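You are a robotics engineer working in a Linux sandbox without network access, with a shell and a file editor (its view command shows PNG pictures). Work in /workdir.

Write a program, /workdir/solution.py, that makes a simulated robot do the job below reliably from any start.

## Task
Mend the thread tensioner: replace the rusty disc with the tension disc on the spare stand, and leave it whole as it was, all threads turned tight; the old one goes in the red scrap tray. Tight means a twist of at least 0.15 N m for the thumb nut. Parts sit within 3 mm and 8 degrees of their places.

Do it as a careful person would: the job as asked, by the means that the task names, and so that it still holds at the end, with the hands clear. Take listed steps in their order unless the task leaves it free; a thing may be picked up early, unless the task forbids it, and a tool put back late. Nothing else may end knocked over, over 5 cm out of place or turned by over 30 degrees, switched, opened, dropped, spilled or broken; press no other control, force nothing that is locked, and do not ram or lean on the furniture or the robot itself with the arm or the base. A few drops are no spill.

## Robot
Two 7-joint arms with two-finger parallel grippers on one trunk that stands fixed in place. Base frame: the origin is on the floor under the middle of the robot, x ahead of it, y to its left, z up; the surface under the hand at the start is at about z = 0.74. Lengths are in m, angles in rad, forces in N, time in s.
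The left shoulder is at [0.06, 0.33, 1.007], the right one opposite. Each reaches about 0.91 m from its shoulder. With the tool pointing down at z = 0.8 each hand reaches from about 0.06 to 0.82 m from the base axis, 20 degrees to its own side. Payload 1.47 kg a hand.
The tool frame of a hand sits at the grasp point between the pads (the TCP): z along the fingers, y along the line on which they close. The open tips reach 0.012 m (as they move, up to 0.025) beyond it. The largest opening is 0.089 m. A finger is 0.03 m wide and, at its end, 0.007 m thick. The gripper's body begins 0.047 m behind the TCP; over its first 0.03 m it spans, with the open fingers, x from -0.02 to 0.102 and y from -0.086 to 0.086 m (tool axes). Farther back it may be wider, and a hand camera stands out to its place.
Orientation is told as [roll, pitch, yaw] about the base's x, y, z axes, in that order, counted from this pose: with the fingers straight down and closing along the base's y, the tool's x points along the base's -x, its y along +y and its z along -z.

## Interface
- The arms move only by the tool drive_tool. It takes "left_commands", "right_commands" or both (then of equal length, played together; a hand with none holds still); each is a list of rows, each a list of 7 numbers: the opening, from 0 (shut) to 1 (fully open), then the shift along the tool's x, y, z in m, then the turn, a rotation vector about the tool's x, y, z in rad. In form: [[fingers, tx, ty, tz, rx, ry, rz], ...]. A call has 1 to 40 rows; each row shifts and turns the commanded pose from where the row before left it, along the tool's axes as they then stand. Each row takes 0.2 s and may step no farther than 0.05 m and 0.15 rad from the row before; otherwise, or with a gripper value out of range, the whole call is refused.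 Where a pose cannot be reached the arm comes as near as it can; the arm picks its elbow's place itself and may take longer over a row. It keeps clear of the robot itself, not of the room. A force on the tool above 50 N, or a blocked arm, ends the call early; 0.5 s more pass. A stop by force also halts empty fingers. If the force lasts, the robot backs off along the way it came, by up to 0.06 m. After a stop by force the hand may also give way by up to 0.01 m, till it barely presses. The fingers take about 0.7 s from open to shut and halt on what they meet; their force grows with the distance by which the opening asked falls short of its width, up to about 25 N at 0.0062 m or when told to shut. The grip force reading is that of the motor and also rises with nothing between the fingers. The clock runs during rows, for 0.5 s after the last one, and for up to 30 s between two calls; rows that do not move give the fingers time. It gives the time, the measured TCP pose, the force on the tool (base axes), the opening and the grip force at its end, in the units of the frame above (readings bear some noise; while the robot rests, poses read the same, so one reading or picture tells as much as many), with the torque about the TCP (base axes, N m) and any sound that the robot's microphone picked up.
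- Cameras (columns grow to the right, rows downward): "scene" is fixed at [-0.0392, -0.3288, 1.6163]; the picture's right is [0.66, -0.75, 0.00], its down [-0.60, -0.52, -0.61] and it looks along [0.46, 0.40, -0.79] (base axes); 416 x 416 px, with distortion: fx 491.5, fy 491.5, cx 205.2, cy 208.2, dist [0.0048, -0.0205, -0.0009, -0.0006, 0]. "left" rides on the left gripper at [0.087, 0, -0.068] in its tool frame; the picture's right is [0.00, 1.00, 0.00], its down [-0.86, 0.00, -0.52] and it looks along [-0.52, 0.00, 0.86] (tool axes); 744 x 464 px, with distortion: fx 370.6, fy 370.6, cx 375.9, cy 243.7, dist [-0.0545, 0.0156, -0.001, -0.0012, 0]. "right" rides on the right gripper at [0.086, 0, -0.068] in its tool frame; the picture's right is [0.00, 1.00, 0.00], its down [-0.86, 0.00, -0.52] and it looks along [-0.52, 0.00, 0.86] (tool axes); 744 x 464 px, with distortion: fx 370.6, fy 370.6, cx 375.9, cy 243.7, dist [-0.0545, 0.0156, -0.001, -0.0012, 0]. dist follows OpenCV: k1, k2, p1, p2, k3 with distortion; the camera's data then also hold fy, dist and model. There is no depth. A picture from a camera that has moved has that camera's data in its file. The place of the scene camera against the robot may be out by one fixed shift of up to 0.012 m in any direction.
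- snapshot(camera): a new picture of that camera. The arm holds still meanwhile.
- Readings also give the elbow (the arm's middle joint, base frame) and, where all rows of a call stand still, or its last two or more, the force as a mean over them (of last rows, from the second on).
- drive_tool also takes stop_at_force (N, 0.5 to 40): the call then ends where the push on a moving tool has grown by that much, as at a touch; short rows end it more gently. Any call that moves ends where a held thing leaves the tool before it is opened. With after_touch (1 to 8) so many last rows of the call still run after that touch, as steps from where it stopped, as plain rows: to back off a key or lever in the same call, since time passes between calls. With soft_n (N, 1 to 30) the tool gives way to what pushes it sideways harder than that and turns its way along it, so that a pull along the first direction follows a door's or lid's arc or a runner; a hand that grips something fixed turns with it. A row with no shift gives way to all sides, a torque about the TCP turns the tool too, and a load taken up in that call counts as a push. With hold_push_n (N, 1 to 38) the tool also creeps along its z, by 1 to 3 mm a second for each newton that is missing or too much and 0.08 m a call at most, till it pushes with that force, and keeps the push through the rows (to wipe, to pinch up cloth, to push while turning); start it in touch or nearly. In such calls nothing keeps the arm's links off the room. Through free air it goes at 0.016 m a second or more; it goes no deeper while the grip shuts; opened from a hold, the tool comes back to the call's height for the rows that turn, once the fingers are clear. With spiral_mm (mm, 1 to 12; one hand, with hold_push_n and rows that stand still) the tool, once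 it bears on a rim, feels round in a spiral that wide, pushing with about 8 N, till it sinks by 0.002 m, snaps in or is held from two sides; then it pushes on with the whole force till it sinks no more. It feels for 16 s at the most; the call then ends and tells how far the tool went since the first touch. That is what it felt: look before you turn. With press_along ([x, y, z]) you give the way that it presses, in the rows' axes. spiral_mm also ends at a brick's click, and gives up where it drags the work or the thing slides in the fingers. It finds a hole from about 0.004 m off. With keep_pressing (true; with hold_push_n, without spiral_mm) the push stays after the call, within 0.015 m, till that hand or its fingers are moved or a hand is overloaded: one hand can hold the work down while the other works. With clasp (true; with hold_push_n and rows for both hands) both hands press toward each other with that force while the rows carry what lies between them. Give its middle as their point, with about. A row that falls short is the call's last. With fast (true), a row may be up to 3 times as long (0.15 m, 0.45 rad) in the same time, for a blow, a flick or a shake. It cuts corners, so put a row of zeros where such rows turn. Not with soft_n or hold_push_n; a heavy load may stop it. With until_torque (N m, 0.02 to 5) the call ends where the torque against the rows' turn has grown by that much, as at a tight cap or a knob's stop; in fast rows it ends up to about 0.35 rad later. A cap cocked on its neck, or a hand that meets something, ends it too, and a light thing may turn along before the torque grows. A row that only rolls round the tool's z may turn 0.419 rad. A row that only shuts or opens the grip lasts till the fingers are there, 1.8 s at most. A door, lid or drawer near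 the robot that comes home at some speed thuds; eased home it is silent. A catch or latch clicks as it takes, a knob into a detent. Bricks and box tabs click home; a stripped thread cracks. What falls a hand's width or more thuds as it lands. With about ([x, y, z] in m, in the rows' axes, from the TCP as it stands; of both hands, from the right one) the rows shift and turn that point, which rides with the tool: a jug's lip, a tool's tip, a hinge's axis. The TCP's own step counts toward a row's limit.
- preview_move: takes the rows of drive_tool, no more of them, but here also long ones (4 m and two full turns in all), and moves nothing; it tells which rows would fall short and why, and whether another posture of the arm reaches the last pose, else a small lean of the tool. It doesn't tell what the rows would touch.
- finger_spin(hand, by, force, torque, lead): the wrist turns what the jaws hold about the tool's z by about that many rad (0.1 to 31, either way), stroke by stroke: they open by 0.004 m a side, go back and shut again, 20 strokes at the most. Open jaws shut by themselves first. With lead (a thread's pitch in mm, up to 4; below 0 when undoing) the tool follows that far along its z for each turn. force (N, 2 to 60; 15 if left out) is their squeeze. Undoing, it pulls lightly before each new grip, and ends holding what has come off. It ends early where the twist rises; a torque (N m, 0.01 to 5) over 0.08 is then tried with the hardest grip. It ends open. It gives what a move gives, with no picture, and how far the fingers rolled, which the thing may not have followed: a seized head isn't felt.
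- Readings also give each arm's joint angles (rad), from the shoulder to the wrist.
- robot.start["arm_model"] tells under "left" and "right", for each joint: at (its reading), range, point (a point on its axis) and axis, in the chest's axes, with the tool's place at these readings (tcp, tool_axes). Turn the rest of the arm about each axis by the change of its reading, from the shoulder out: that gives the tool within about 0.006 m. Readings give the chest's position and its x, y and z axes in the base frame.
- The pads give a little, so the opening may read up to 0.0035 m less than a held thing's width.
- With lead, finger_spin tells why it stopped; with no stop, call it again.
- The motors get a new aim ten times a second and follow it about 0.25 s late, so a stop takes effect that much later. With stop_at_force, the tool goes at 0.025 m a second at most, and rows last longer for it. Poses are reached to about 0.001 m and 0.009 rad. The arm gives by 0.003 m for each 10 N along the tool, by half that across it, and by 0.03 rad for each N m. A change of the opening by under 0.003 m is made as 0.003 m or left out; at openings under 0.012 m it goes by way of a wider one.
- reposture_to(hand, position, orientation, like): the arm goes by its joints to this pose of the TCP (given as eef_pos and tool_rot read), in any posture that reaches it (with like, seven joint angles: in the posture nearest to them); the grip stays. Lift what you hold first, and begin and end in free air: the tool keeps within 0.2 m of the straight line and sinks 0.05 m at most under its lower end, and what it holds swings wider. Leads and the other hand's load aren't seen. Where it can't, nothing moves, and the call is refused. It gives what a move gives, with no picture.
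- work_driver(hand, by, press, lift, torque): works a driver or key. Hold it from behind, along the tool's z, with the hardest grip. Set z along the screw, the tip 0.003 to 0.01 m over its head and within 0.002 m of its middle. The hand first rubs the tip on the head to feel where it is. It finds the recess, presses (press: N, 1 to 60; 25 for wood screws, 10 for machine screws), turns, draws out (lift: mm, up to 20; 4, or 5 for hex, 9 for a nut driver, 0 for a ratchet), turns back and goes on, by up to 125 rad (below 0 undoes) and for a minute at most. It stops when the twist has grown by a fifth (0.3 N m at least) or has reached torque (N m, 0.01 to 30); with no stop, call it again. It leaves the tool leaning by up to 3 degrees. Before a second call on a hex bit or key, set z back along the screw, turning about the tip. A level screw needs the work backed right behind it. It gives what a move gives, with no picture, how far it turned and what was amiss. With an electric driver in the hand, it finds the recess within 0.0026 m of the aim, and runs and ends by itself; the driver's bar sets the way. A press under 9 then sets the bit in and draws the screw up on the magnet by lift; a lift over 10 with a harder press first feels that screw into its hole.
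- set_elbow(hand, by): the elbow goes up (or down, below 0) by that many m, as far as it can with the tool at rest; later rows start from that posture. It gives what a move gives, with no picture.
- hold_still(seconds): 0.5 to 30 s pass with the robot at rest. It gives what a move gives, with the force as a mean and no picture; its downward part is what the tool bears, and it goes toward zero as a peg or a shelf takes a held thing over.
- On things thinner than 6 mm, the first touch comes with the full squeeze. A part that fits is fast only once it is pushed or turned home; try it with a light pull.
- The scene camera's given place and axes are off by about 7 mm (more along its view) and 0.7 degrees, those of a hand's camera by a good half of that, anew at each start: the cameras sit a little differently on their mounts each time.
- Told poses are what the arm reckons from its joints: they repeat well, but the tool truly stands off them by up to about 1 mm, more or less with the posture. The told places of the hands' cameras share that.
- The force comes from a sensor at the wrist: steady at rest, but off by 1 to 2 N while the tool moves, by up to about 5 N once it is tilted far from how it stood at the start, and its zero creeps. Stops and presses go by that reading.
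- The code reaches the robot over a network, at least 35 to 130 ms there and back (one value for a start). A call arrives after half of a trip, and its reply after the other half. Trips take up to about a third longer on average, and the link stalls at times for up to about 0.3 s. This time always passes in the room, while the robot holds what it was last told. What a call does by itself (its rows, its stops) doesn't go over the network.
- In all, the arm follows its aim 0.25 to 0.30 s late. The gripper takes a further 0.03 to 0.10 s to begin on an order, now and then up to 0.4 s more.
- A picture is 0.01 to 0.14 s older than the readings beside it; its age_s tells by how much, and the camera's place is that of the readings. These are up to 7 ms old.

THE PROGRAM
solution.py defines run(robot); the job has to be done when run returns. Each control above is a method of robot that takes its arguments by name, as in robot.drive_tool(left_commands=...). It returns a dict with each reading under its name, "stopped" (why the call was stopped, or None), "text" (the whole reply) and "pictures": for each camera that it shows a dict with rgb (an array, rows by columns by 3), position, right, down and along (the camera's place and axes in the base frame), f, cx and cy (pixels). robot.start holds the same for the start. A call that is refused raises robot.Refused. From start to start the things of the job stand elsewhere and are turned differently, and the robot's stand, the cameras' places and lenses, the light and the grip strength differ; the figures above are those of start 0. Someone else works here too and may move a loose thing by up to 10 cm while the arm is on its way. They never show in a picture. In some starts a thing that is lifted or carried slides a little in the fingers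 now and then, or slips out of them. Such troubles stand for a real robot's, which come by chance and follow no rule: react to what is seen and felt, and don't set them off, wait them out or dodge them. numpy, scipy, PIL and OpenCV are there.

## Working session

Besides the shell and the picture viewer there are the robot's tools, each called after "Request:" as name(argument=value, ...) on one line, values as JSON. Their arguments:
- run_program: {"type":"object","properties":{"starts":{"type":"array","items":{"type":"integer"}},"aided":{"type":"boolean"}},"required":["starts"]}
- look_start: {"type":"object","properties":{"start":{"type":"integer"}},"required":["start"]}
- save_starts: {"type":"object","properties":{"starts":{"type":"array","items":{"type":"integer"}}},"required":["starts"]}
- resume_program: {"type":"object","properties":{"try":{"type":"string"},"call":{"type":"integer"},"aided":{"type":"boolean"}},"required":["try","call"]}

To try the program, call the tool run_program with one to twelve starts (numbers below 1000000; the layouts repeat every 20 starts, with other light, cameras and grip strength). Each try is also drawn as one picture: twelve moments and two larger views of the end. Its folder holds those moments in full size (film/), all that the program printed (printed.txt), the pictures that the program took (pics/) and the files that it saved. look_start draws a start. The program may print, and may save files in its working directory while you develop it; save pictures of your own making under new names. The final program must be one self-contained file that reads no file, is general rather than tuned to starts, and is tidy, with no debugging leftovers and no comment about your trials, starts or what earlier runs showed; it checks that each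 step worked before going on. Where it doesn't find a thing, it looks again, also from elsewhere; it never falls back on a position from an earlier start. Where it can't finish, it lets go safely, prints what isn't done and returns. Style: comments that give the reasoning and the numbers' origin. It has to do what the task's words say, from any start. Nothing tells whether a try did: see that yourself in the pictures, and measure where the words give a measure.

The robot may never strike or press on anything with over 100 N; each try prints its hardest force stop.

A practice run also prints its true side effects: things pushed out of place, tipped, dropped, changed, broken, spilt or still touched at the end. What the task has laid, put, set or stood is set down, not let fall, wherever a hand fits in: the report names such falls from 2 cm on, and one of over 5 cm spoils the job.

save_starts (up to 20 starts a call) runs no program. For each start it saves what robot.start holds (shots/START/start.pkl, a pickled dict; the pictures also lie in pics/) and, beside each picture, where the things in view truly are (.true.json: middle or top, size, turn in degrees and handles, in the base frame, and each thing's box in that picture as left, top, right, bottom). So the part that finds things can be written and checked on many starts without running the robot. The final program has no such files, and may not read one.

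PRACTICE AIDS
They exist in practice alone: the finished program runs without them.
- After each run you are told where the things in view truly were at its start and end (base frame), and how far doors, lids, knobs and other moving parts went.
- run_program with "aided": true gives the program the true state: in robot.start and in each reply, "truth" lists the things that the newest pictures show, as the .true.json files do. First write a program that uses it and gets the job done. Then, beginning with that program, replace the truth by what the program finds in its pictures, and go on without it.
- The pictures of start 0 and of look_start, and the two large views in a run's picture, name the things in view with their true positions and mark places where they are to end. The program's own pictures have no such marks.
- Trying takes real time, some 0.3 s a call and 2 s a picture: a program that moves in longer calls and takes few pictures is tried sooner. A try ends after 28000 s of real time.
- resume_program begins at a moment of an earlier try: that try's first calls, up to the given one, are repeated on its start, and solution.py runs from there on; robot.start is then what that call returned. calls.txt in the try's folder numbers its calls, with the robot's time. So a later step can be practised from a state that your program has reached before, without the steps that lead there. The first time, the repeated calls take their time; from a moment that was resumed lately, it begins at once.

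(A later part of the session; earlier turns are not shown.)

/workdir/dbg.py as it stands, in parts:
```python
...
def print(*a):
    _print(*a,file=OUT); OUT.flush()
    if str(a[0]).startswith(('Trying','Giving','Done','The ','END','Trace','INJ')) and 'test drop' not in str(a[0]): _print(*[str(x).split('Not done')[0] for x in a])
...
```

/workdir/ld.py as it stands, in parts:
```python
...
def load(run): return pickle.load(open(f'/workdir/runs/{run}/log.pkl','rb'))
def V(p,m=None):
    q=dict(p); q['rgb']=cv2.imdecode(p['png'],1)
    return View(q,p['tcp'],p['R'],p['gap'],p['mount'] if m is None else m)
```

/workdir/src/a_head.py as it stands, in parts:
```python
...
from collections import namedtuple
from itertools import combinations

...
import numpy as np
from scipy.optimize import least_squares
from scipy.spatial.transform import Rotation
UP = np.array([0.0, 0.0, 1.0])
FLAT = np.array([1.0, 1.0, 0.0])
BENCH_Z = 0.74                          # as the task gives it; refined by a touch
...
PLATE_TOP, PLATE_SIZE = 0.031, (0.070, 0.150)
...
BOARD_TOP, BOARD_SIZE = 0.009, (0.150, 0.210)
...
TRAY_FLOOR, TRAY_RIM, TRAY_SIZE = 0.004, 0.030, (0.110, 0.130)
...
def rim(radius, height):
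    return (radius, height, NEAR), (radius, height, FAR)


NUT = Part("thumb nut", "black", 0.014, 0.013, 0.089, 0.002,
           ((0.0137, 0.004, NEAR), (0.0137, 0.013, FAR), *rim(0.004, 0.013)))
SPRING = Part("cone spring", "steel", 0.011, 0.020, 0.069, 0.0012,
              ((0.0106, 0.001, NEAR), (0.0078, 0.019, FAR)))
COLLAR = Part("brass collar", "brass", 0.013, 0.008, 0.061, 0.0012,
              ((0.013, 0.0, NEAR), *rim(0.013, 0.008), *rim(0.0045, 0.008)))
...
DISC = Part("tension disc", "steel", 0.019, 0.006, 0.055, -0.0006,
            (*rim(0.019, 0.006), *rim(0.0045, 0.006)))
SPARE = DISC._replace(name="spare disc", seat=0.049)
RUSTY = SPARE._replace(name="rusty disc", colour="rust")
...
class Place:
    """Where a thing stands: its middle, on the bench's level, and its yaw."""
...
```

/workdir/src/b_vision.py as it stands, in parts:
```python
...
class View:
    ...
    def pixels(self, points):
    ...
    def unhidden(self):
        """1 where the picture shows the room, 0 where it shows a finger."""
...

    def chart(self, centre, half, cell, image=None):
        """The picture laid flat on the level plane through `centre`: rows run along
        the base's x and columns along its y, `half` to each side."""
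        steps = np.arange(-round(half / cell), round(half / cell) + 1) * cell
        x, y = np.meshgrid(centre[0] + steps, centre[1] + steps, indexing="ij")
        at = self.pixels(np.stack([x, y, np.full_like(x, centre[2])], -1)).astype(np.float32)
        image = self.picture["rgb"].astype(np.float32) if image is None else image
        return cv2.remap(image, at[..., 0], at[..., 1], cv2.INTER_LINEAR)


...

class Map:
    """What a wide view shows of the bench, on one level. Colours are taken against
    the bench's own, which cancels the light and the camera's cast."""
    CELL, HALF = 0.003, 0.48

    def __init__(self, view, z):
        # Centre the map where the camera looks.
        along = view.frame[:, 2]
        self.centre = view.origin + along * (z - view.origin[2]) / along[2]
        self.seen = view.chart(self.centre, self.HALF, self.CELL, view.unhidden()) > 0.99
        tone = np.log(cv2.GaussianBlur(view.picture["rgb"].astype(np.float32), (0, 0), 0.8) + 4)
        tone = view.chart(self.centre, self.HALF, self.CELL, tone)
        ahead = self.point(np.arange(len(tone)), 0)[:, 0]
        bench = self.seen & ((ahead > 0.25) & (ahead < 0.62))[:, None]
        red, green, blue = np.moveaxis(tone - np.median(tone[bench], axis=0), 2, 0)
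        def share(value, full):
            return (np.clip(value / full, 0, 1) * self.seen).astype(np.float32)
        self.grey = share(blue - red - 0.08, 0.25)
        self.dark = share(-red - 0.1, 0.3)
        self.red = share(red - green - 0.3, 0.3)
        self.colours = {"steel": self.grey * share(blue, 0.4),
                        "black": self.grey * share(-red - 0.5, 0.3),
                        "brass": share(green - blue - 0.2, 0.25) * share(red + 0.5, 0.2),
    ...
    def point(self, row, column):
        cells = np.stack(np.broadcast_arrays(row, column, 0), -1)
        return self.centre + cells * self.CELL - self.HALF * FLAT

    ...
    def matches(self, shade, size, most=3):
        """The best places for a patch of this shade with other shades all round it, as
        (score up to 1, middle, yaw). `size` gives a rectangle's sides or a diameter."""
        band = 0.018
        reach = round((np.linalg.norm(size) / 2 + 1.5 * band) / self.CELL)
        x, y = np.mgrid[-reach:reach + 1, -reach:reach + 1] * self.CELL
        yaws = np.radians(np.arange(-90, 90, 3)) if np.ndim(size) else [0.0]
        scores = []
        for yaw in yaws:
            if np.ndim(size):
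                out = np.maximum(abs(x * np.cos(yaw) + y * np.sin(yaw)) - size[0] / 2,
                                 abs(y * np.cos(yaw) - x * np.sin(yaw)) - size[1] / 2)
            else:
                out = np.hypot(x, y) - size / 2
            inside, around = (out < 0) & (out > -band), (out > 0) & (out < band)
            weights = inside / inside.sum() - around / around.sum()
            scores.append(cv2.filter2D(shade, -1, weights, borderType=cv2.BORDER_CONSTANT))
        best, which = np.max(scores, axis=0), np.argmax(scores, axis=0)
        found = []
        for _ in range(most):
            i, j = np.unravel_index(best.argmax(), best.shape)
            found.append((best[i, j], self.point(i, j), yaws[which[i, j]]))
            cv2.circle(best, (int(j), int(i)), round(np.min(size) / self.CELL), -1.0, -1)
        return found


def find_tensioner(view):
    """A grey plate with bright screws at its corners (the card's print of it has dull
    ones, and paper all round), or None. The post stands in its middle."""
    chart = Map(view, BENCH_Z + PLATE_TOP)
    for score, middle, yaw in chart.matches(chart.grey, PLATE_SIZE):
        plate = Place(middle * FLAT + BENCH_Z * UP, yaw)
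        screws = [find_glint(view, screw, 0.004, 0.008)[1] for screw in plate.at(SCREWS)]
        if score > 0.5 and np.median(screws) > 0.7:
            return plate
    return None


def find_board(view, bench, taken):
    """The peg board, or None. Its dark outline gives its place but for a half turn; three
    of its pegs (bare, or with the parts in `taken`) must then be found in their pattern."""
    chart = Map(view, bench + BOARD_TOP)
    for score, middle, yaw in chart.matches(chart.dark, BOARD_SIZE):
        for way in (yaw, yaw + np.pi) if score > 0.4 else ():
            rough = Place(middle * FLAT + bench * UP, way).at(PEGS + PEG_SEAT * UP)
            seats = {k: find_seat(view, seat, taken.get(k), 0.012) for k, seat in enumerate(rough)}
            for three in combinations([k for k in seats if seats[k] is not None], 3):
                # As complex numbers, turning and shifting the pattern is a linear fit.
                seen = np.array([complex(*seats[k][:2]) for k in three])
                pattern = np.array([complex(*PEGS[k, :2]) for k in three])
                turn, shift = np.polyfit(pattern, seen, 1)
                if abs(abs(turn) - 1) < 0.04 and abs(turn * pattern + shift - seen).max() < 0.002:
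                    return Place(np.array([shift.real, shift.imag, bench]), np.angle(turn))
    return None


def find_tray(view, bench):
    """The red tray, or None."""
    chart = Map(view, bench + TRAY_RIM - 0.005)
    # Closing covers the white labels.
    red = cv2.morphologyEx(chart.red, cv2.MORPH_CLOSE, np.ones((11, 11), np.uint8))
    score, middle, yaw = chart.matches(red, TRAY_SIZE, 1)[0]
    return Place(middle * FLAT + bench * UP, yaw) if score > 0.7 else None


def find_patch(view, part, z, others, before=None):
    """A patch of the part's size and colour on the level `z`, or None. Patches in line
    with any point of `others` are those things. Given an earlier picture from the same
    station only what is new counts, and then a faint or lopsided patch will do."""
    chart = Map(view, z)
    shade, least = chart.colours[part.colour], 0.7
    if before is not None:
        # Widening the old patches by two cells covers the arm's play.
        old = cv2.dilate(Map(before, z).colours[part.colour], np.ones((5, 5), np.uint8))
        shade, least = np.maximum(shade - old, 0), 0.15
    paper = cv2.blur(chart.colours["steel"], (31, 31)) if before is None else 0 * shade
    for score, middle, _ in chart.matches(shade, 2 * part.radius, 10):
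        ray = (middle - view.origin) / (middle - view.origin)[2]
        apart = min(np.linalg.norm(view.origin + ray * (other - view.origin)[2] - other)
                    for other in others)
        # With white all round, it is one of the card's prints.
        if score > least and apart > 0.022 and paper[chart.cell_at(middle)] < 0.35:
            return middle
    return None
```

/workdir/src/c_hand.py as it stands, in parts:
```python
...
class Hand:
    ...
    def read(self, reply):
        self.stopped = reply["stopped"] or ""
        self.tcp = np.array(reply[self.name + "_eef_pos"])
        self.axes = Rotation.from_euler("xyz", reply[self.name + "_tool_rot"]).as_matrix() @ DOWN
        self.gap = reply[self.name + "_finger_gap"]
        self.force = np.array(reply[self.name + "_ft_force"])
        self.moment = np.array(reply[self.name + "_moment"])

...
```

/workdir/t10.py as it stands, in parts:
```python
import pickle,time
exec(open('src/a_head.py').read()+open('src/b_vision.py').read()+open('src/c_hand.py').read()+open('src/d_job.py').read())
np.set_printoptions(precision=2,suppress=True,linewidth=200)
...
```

View /workdir/pics/a.png

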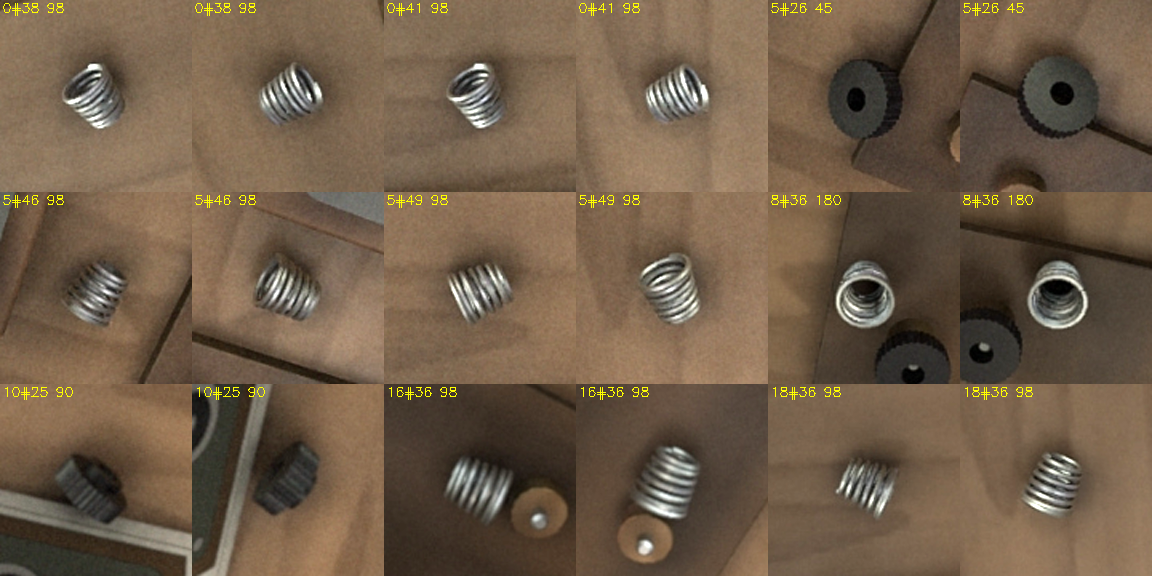

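```bash
cd /workdir && python3 - <<'E'
def sub(path,old,new):
    s=open(path).read(); assert s.count(old)==1,(path,old,s.count(old)); open(path,'w').write(s.replace(old,new))
def between(path,a,b,new):
    s=open(path).read(); i=s.index(a); j=s.index(b,i) if b else len(s); open(path,'w').write(s[:i]+new+s[j:])
A,B,C,D='src/a_head.py','src/b_vision.py','src/c_hand.py','src/d_job.py'
sub(A,"from scipy.optimize import least_squares","from scipy.optimize import differential_evolution, least_squares")
sub(A,"from itertools import combinations","from functools import cached_property\nfrom itertools import combinations")
sub(B,'''    def chart(self, centre''','''    def on_level(self, point, z):
        """Where the line of sight through a point meets the level `z`."""
        return self.origin + (point - self.origin) * (z - self.origin[2]) / (point - self.origin)[2]

    @cached_property
    def shades(self):
        """How far each pixel has each colour, from 0 to 1. Colours are taken against the
        bench's own, which cancels the light and the camera's cast."""
        seen = self.unhidden()
        tone = np.log(cv2.GaussianBlur(self.picture["rgb"].astype(np.float32), (0, 0), 0.8) + 4)
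        # Between 0.25 and 0.62 m ahead of the robot, most of what shows is bare bench.
        strips = [np.array([0.435, self.origin[1] + y, BENCH_Z]) for y in (-0.3, 0, 0.3)]
        bench = np.vstack([self.chart(strip, 0.185, 0.005, np.dstack([tone, seen])) for strip in strips])
        red, green, blue = np.moveaxis(tone - np.median(bench[bench[..., 3] > 0.99, :3], axis=0), 2, 0)
        def share(value, full):
            return np.clip(value / full, 0, 1) * seen
        grey = share(blue - red - 0.08, 0.25)
        return {"grey": grey,
                "dark": share(-red - 0.1, 0.3),
                "red": share(red - green - 0.3, 0.3),
                "steel": grey * share(blue, 0.4),
                "black": grey * share(-red - 0.5, 0.3),
                "brass": share(green - blue - 0.2, 0.25) * share(red + 0.5, 0.2),
                "rust": share(red - green - 0.1, 0.15) * share(green - blue + 0.2, 0.15)}

    def chart(self, centre''')
between(B,'class Map:','        band = 0.018','''class Map:
    """Where a wide view shows one colour, laid flat on the level `z`."""
    CELL, HALF = 0.003, 0.48

    def __init__(self, view, colour, z):
        self.centre = view.on_level(view.origin + view.frame[:, 2], z)
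        self.shade = view.chart(self.centre, self.HALF, self.CELL, view.shades[colour])

    def at(self, point):
        return self.shade[tuple(np.round((point - self.centre + self.HALF)[:2] / self.CELL).astype(int))]

    def matches(self, size, most=3):
        """The best places for a patch of the colour with other colours all round it, as
        (score up to 1, middle, yaw). `size` gives a rectangle's sides or a diameter."""
''')
sub(B,"cv2.filter2D(shade, -1","cv2.filter2D(self.shade, -1")
sub(B,"            found.append((best[i, j], self.point(i, j), yaws[which[i, j]]))","            middle = self.centre + np.array([i, j, 0]) * self.CELL - self.HALF * FLAT\n            found.append((best[i, j], middle, yaws[which[i, j]]))")
sub(B,'''    chart = Map(view, BENCH_Z + PLATE_TOP)
    for score, middle, yaw in chart.matches(chart.grey, PLATE_SIZE):''','''    for score, middle, yaw in Map(view, "grey", BENCH_Z + PLATE_TOP).matches(PLATE_SIZE):''')
sub(B,'''    chart = Map(view, bench + BOARD_TOP)
    for score, middle, yaw in chart.matches(chart.dark, BOARD_SIZE):''','''    for score, middle, yaw in Map(view, "dark", bench + BOARD_TOP).matches(BOARD_SIZE):''')
between(B,'    chart = Map(view, bench + TRAY_RIM','    return Place(middle * FLAT + bench * UP, yaw) if score > 0.7','''    red = Map(view, "red", bench + TRAY_RIM - 0.005)
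    # Closing covers the white labels.
    red.shade = cv2.morphologyEx(red.shade, cv2.MORPH_CLOSE, np.ones((11, 11), np.uint8))
    score, middle, yaw = red.matches(TRAY_SIZE, 1)[0]
''')
between(B,'    chart = Map(view, z)\n    shade, least',None,'''    patches, paper = Map(view, part.colour, z), Map(view, "steel", z)
    paper.shade = cv2.blur(paper.shade, (31, 31))
    if before is not None:
        # Widening the old patches by two cells covers the arm's play.
        old = cv2.dilate(Map(before, part.colour, z).shade, np.ones((5, 5), np.uint8))
        patches.shade = np.maximum(patches.shade - old, 0)
    for score, middle, _ in patches.matches(2 * part.radius, 10):
        apart = min(np.linalg.norm(view.on_level(middle, other[2]) - other) for other in others)
        # With white all round, it is one of the card's prints.
        likely = score > 0.15 if before else score > 0.7 and paper.at(middle) < 0.35
        if likely and apart > 0.022:
            return middle
    return None


def find_pose(views, part, near):
    """The middle and the axis (toward its top) of a part that lies anyhow over the point
    `near` of the bench, from the silhouette that covers its colour best in all views."""
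    around = np.linspace(0, 2 * np.pi, 20, endpoint=False)
    # The last of a part's arcs that are wider than its hole lies on its upper rim.
    upper = [radius for radius, _, _ in part.arcs if radius > 0.005][-1]
    rims = np.array([[radius * np.cos(angle), radius * np.sin(angle), end * part.height / 2]
                     for radius, end in ((part.radius, -1), (upper, 1)) for angle in around])
    # The dark between the spring's coils is as grey as they are.
    colour = "grey" if part is SPRING else part.colour
    gains = [view.shades[colour] - 0.35 for view in views]
    def frame(pose):
        return Rotation.from_euler("yz", pose[3:]).as_matrix()
    def loss(pose):
        total = 0.0
        for view, gain in zip(views, gains):
            corners = view.pixels(near + pose[:3] + rims @ frame(pose).T)
            left, top = np.maximum(corners.min(axis=0).astype(int), 0)
            window = gain[top:top + 130, left:left + 130]
            inside = np.zeros(window.shape, np.uint8)
            outline = cv2.convexHull(((corners - (left, top)) * 16).astype(np.int32))
            cv2.fillConvexPoly(inside, outline, 1, shift=4)
            total -= (window * inside).sum()
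        return total
    # A cone can pass for its reverse, so each quarter of the compass gets a search of its own.
    fits = [differential_evolution(loss, [(-0.02, 0.02), (-0.02, 0.02), (0.003, 0.05), (0, np.pi),
                                          (yaw, yaw + np.pi / 2)], popsize=8, maxiter=40, tol=0.002,
                                   polish=False, seed=0)
            for yaw in np.arange(4) * np.pi / 2]
    pose = min(fits, key=lambda fit: fit.fun).x
    FITS[:] = fits
    return near + pose[:3], frame(pose)[:, 2]
FITS=[]
''')
E
cat > t22.py <<'E'
from ld import *
import time
P={p.name:p for p in (NUT,SPRING,COLLAR,DISC,SPARE,RUSTY)}
ims=[]
for run in sys.argv[1:]:
    L=load(run); last=None
    for i,p in enumerate(L):
        if p['tag'].startswith('size_up') and (i+1==len(L) or not L[i+1]['tag'].startswith('size_up')):
            part=[q for n,q in P.items() if n in p['tag']][0]
            t=[t for t in p['truth'] if t['name']==part.name.replace('spare','tension')]
            if not t: continue
            t=min(t,key=lambda t:np.linalg.norm((np.array(t['centre'])-p['tcp'])[:2]))
            if (last is not None and np.linalg.norm(np.subtract(t['centre'],last))<0.02): continue
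            last=t['centre']; k=i
            while L[k-1]['tag'].startswith('size_up'): k-=1
            vs=[V(q) for q in L[k:i+1]]; t0=time.time()
            c,a=find_pose(vs,part,p['tcp']*FLAT+0.74*UP)
            print(run[4:],i,part.name,t['tilt'],'tilt %.0f yaw %.0f'%(np.degrees(np.arccos(a[2])),np.degrees(np.arctan2(a[1],a[0]))),(c-last)*1000,[round(f.fun) for f in FITS],'%.1fs'%(time.time()-t0))
            for v in vs[:2]:
                px=v.pixels(np.array(last)).astype(int); col='grey' if part is SPRING else part.colour
                im=v.picture['rgb'][...,::-1]*1.2; im[...,1]+=v.shades[col]*60; im=np.clip(im,0,255).astype(np.uint8).copy()
                e=np.cross(a,[0.3,0.5,0.7]); e/=np.linalg.norm(e); g=np.cross(a,e); an=np.linspace(0,6.283,30)[:,None]
                for r,h,cc in ((part.radius,-1,(0,0,255)),(0.0078 if part is SPRING else part.radius,1,(255,100,0))):
                    cv2.polylines(im,[(v.pixels(c+a*h*part.height/2+r*(np.cos(an)*e+np.sin(an)*g))*16).astype(np.int32)],True,cc,1,cv2.LINE_AA,4)
                im=np.pad(im,((50,50),(50,50),(0,0)))[px[1]:px[1]+100,px[0]:px[0]+100]; im=cv2.resize(im,None,fx=1.5,fy=1.5,interpolation=cv2.INTER_CUBIC)
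                cv2.putText(im,f'{run[9:]}#{i} {t["tilt"]}',(2,12),0,0.45,(0,255,255)); ims.append(im)
while len(ims)%8: ims.append(ims[0]*0)
cv2.imwrite('pics/a.png',np.vstack([np.hstack(ims[i:i+8]) for i in range(0,len(ims),8)]))
E
python3 t22.py 017_start0 017_start5 017_start8 017_start10 017_start16 017_start18
```

```text
start0 26 thumb nut 0 tilt 141 yaw -56 [-1.1   0.74  1.17] [-967, -973, -970, -973] 0.8s
start0 38 cone spring 98 tilt 86 yaw 18 [-0.49 -0.29  0.19] [-1066, -999, -1013, -1008] 1.0s
start0 41 cone spring 98 tilt 84 yaw 28 [-0.79 -1.37  1.42] [-993, -930, -952, -914] 0.8s
start5 26 thumb nut 45 tilt 71 yaw -89 [ 0.39 -0.89  1.55] [-1016, -1012, -1001, -1017] 0.9s
start5 30 thumb nut 0 tilt 114 yaw -33 [ 2.07  0.14 -1.99] [-1006, -1010, -1005, -1014] 0.9s
start5 34 thumb nut 0 tilt 95 yaw 21 [ 3.18  1.59 -2.41] [-1048, -1040, -1046, -1042] 0.8s
start5 46 cone spring 98 tilt 22 yaw -135 [ 0.35 -0.73  5.22] [-710, -669, -719, -679] 0.9s
start5 49 cone spring 98 tilt 11 yaw -168 [ 0.1  -0.99  4.67] [-1027, -1065, -1067, -1028] 0.7s
start8 25 thumb nut 0 tilt 138 yaw -140 [0.5  1.59 4.79] [-1144, -1114, -1146, -1113] 0.7s
start8 36 cone spring 180 tilt 58 yaw -135 [17.36 18.93 19.57] [-1568, -1729, -1753, -1630] 1.0s
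start10 25 thumb nut 90 tilt 93 yaw 0 [ 20.95 -12.82  35.95] [-655, -305, -279, -301] 1.0s
start16 25 thumb nut 0 tilt 87 yaw -65 [ 1.83  2.07 -2.62] [-283, -301, -267, -304] 1.0s
start16 36 cone spring 98 tilt 95 yaw -87 [ 1.12 -1.35  2.34] [-1588, -1626, -1707, -1711] 0.9s
start18 25 thumb nut 0 tilt 136 yaw -155 [1.49 1.23 3.1 ] [-1189, -1176, -1191, -1176] 0.9s
```

View /workdir/pics/a.png

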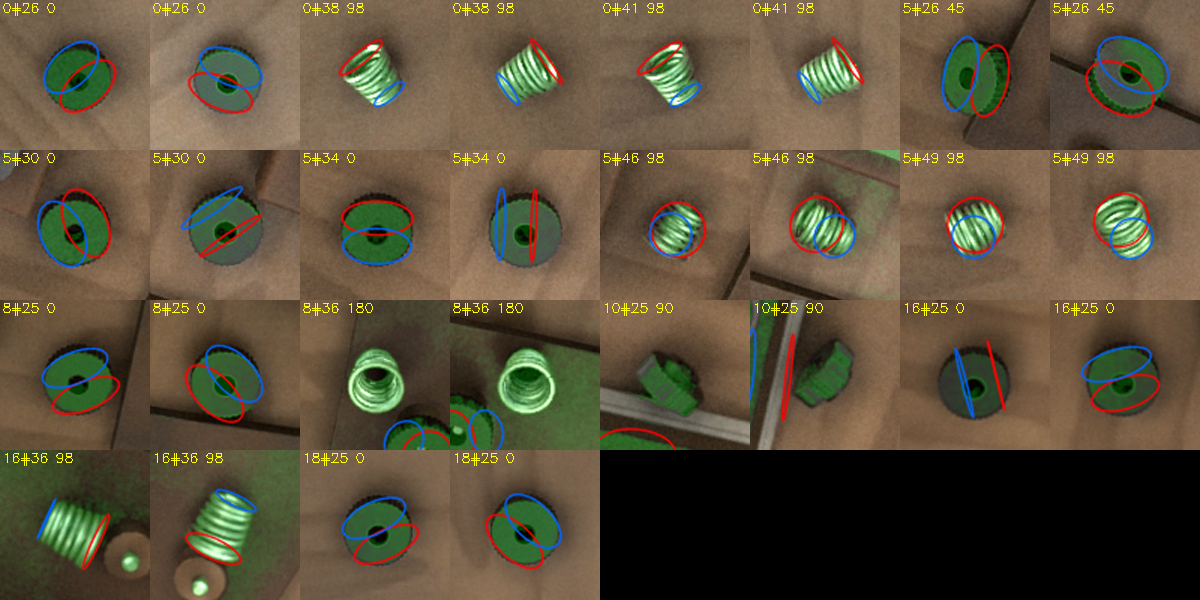

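```bash
cd /workdir && ls && wc -l src/*.py && cat src/a_head.py && cat build.sh dbg.py inj.py
```

```text
build.sh
dbg.py
dbg.txt
e1.py
e2.py
exp.py
inj.py
ld.py
lib0.py
lib1.py
pics
runs
shots
show.py
solution.py
src
src_v2
start0
stub.py
t1.py
t10.py
t11.py
t12.py
t13.py
t14.py
t15.py
t16.py
t17.py
t18.py
t19.py
t2.py
t20.py
t21.py
t22.py
t3.py
t4.py
t5.py
t6.py
t7.py
t8.py
t9.py
truth.py
vis0.py
   91 src/a_head.py
  273 src/b_vision.py
  152 src/c_hand.py
  519 src/d_job.py
 1035 total
"""Mend the thread tensioner: swap its rusty disc for the spare one.

From the top, the post carries the thumb nut, the cone spring, the brass collar,
a tension disc, the rusty disc and a felt washer. The first four are parked on
the peg board, the rusty disc goes into the tray, and the stack is built up
again on the spare disc. The hand on the board's side does all the fitting; the
other one only fetches and carries what lies beyond its reach.

Lengths are in m, angles in rad, forces in N. Heights are counted from the bench.
"""
from collections import namedtuple
from functools import cached_property
from itertools import combinations

import cv2
import numpy as np
from scipy.optimize import differential_evolution, least_squares
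from scipy.spatial.transform import Rotation

UP = np.array([0.0, 0.0, 1.0])
FLAT = np.array([1.0, 1.0, 0.0])
BENCH_Z = 0.74                          # as the task gives it; refined by a touch

# The make of the things, measured by touch and with a calibrated camera.
POST_TOP = 0.102                        # level with the top of the tight nut
THREAD_START = 0.096                    # the nut's foot, set on but not yet turned
PLATE_TOP, PLATE_SIZE = 0.031, (0.070, 0.150)
SCREWS = np.array([[x, y, 0.0321] for x in (-0.024, 0.024) for y in (-0.064, 0.064)])
BOARD_TOP, BOARD_SIZE = 0.009, (0.150, 0.210)
PEGS = np.array([[0.04, -0.07, 0], [-0.04, 0.04, 0], [0.04, 0, 0], [0.04, 0.07, 0]])
PEG_SEAT, PIN_TOP = 0.021, 0.027        # the same on the board and on the spare stand
PIN_GLINT = 0.0265                      # the middle of the pin's bright, chamfered end
TRAY_FLOOR, TRAY_RIM, TRAY_SIZE = 0.004, 0.030, (0.110, 0.130)

# seat: where the part's foot belongs on the post; bare: how much of its wall the
# fingertips leave free below them, so as to miss the part beneath; arcs: the edges
# that show best from a slant, as (radius, height, side toward or away from the camera).
Part = namedtuple("Part", "name colour radius height seat bare arcs")
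NEAR, FAR = 0.0, np.pi


def rim(radius, height):
    return (radius, height, NEAR), (radius, height, FAR)


NUT = Part("thumb nut", "black", 0.014, 0.013, 0.089, 0.002,
           ((0.0137, 0.004, NEAR), (0.0137, 0.013, FAR), *rim(0.004, 0.013)))
SPRING = Part("cone spring", "steel", 0.011, 0.020, 0.069, 0.0012,
              ((0.0106, 0.001, NEAR), (0.0078, 0.019, FAR)))
COLLAR = Part("brass collar", "brass", 0.013, 0.008, 0.061, 0.0012,
              ((0.013, 0.0, NEAR), *rim(0.013, 0.008), *rim(0.0045, 0.008)))
# The pads end 2 mm short of the tips: a disc comes alone for a `bare` of -2.8 to 1.7 mm.
DISC = Part("tension disc", "steel", 0.019, 0.006, 0.055, -0.0006,
            (*rim(0.019, 0.006), *rim(0.0045, 0.006)))
SPARE = DISC._replace(name="spare disc", seat=0.049)
RUSTY = SPARE._replace(name="rusty disc", colour="rust")


class Trouble(Exception):
    """A step did not work, and trying again did not help."""


class Lost(Trouble):
    """A part is no longer where it should be."""


def turned(yaw):
    return Rotation.from_euler("z", yaw).as_matrix()


class Place:
    """Where a thing stands: its middle, on the bench's level, and its yaw."""

    def __init__(self, middle, yaw=0.0):
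        self.middle, self.yaw = middle, yaw

    def at(self, points):
        return self.middle + points @ turned(self.yaw).T

    def edge(self, size):
        """Points along the sides of a rectangle about the middle."""
        ring = [point for t in np.linspace(-1, 1, 41) for point in ((t, -1), (t, 1), (-1, t), (1, t))]
        return self.at(np.pad(np.multiply(ring, size) / 2, ((0, 0), (0, 1))))


def tip_reach(gap):
    """How far the fingertips stand beyond the TCP. They swing on links of 51.6 mm
    and stand out farthest, 25 mm, at a gap of 21 mm (measured on the bench)."""
    return 0.025 - 0.0516 + np.sqrt(0.0516 ** 2 - ((gap - 0.021) / 2) ** 2)


#!/bin/bash
cd /workdir; cat src/[a-z]_*.py "$@" > solution.py; python3 -c "import solution" && wc -l solution.py


# ======== debug wrapper (development only) ========
import pickle, traceback
np.set_printoptions(precision=1, suppress=True, linewidth=220)
_print=print; OUT=open('dbg.txt','w')
def print(*a):
    _print(*a,file=OUT); OUT.flush()
    if str(a[0]).startswith(('Trying','Giving','Done','The ','END','Trace','INJ')) and 'test drop' not in str(a[0]): _print(*[str(x).split('Not done')[0] for x in a])
LOG=[]; CTX=['']; TRUE={}; NOW=[0]
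_read=Hand.read
def read(self,reply):
    _read(self,reply); NOW[0]=reply['t']
    if reply.get('heard') or 'heard:' in reply['text']: print('      HEARD',[l for l in reply['text'].split('\n') if 'heard' in l],reply['t'])
    self.reply=reply
Hand.read=read
def look(self):
    r=self.robot.snapshot(camera=self.name); pic=r['pictures'][self.name]
    self.truth=[t for t in r.get('truth') or [] if 'centre' in t]
    LOG.append(dict({k:v for k,v in pic.items() if k!='rgb'},png=cv2.imencode('.jpg',pic['rgb'],[cv2.IMWRITE_JPEG_QUALITY,97,cv2.IMWRITE_JPEG_SAMPLING_FACTOR,cv2.IMWRITE_JPEG_SAMPLING_FACTOR_444])[1],tag=CTX[-1],tcp=self.tcp,R=self.axes,gap=self.gap,hand=self.name,mount=self.mount,truth=self.truth))
    LAST[0]=self
    return View(pic,self.tcp,self.axes,self.gap,self.mount)
Hand.look=look; LAST=[None]
def near_truth(p,name=None):
    ts=[t for t in LAST[0].truth if (name is None or t['name']==name.replace('spare','tension'))]
    if not ts: return None
    return min(ts,key=lambda t:np.linalg.norm(np.array(t['centre'])-p))
def wrap(cls,name,show=None):
    f=getattr(cls,name)
    def g(self,*a,**k):
        label=name+' '+(self.part.name+' ' if getattr(self,'part',None) and name not in('visit','survey','calibrate','search') else '')+' '.join(x.name if isinstance(x,(Part,Hand)) else x for x in a if isinstance(x,(Part,Hand,str)))
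        if show is None: print('  '*(len(CTX)-1)+label,'t=%.0f'%NOW[0])
        CTX.append(label)
        try: r=f(self,*a,**k)
        except Exception as e:
            print('  '*(len(CTX)-1)+'!!',label,type(e).__name__,e); raise
        finally: CTX.pop()
        if show: print('  '*(len(CTX)-1)+label,show(self,a,r))
        return r
    setattr(cls,name,g)
for n in ('take_from_post','put_on_post','take_from_board','put_on_board','take_from_stand','put_in_tray','retrieve','lay_aside'):
    if hasattr(Job,n): wrap(Job,n)
wrap(Job,'calibrate',lambda s,a,r:(s.hand.name,s.hand.mount*1000,s.hand.post*1000))
wrap(Job,'feel_post',lambda s,a,r:(r-a[0])*1000)
wrap(Job,'survey',lambda s,a,r:(s.places[a[0]].middle*1000,round(np.degrees(s.places[a[0]].yaw))))
wrap(Job,'check_grasp',lambda s,a,r:(s.grasp*1000,s.hand.gap))
wrap(Hand,'feel_for_hole',lambda s,a,r:(s.tcp*1000,[l[:70] for l in s.reply['text'].split('\n') if 'went' in l or 'stopped' in l]))
wrap(Hand,'spin',lambda s,a,r:(s.tcp*1000,s.gap,s.reply.get('fingers rolled'),s.stopped))
_lower=Hand.lower
def lower(self,to,**k):
    r=_lower(self,to,**k)
    if r or CTX[-1].startswith(('slip','put_in')) and not k: print('  '*len(CTX)+'lower',r,(self.tcp-to)*1000,self.force)
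    return r
Hand.lower=lower
wrap(Job,'size_up',lambda s,a,r:(a[0]*1000,r[0]*1000,round(r[1],2),near_truth(r[0],s.part.name)))
wrap(Job,'roomiest_twist',lambda s,a,r:r)
wrap(Job,'find_stray',lambda s,a,r:('#%d'%(len(LOG)-1),None if r is None else r*1000,(near_truth(s.hand.tcp,s.part.name) or {}).get('centre')))
wrap(Job,'touch_down',lambda s,a,r:r*1000)
TW=[]
wrap(Job,'is_tight',lambda s,a,r:(r,list(TW),TW.clear()))
_drive=Hand.drive
def drive(self,steps,**k):
    a,m=self.axes,self.moment; _drive(self,steps,**k)
    if CTX[-1].startswith('is_tight'): TW.append(round(self.moment[2]*100))
Hand.drive=drive
for n in ('slip_over','let_go','take','visit'): wrap(Job,n,False)
_fo=find_outline
def find_outline(views,part,guess,search):
    f,c=_fo(views,part,guess,search); view=views[0]
    if not CTX[-1].startswith(('survey','size_up','retrieve')) and not (CTX[-1].startswith('check') and abs(guess[2]-JOB[0].held_foot[2])>0.001):
        t=near_truth(f,part.name)
        print('  '*len(CTX)+'#%d'%(len(LOG)-1),CTX[-1].split()[0],'outline',((f-guess)@view.axes)[:2]*1000,'%.2f'%c,'' if t is None else ('true-seen',(t['centre']-f-part.height/2*UP)@view.axes*1000,'tilt',t['tilt']))
    return f,c
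_fs=find_seat
def find_seat(view,guess,part,search):
    r=_fs(view,guess,part,search)
    if part is None and not CTX[-1].startswith('survey'): print('  '*len(CTX)+'#%d'%(len(LOG)-1),'pin',None if r is None else (r-guess)[:2]*1000,'%.2f'%find_glint(view,guess+(PIN_GLINT-PEG_SEAT)*UP,0.003,search)[1])
    return r
JOB=[None]; _init=Job.__init__
def init(self,robot): JOB[0]=self; _init(self,robot)
Job.__init__=init
_run=run
def run(robot):
    try: _run(robot)
    except Exception: print(traceback.format_exc())
    finally: pickle.dump(LOG,open('log.pkl','wb')); print('END t=%.0f pics=%d'%(NOW[0],len(LOG)))


# ======== drop injection (development only) ========
import random
RNG=[None]; ARMED=[False]; RATE=0.75
_shift=Job.shift
def shift(self,part,*a):
    if RNG[0] is None: RNG[0]=random.Random(int(self.plate.middle[0]*1e7))
    ARMED[0]=RNG[0].random()<RATE; _shift(self,part,*a)
Job.shift=shift
_hop=Hand.hop
def hop(self,over,*a,**k):
    if ARMED[0] and self.laden and np.linalg.norm((over-self.tcp)[:2])>0.1:
        ARMED[0]=False; r=RNG[0]; f=0.5-0.5*np.cos(np.pi*r.uniform(0.05,0.95))
        way=(over-self.aim)*FLAT; L=np.linalg.norm(way); u=way/L; v=0.025*np.sqrt(4*f*(1-f))
        _hop(self,self.aim+u*max(f*L-3*v,0))
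        self.opening=0; d=np.r_[(u*v)@self.aim_axes,0,0,0]; g=(self.gap+0.006)/FULL_GAP
        rows=[[0,*d],[0,*d],[g,*d],[g,*d],[g,*d*0]]
        self.read(self.robot.drive_tool(**{self.name+'_commands':[[float(x) for x in row] for row in rows]}))
        self.opening=g; self.adopt_pose(); self.rest()
        self.hop(self.tcp-[0.04,0,0],z=BENCH_Z+0.28); self.look()
        t=near_truth(self.tcp*FLAT+BENCH_Z*UP,JOB[0].part.name)
        print('INJ',JOB[0].part.name,'f=%.2f'%f,None if t is None else (((np.array(t['centre'])-JOB[0].plate.middle)*1000).round().astype(int).tolist(),t['tilt']),'t=%.0f'%NOW[0])
        raise Lost('test drop')
    _hop(self,over,*a,**k)
Hand.hop=hop
```

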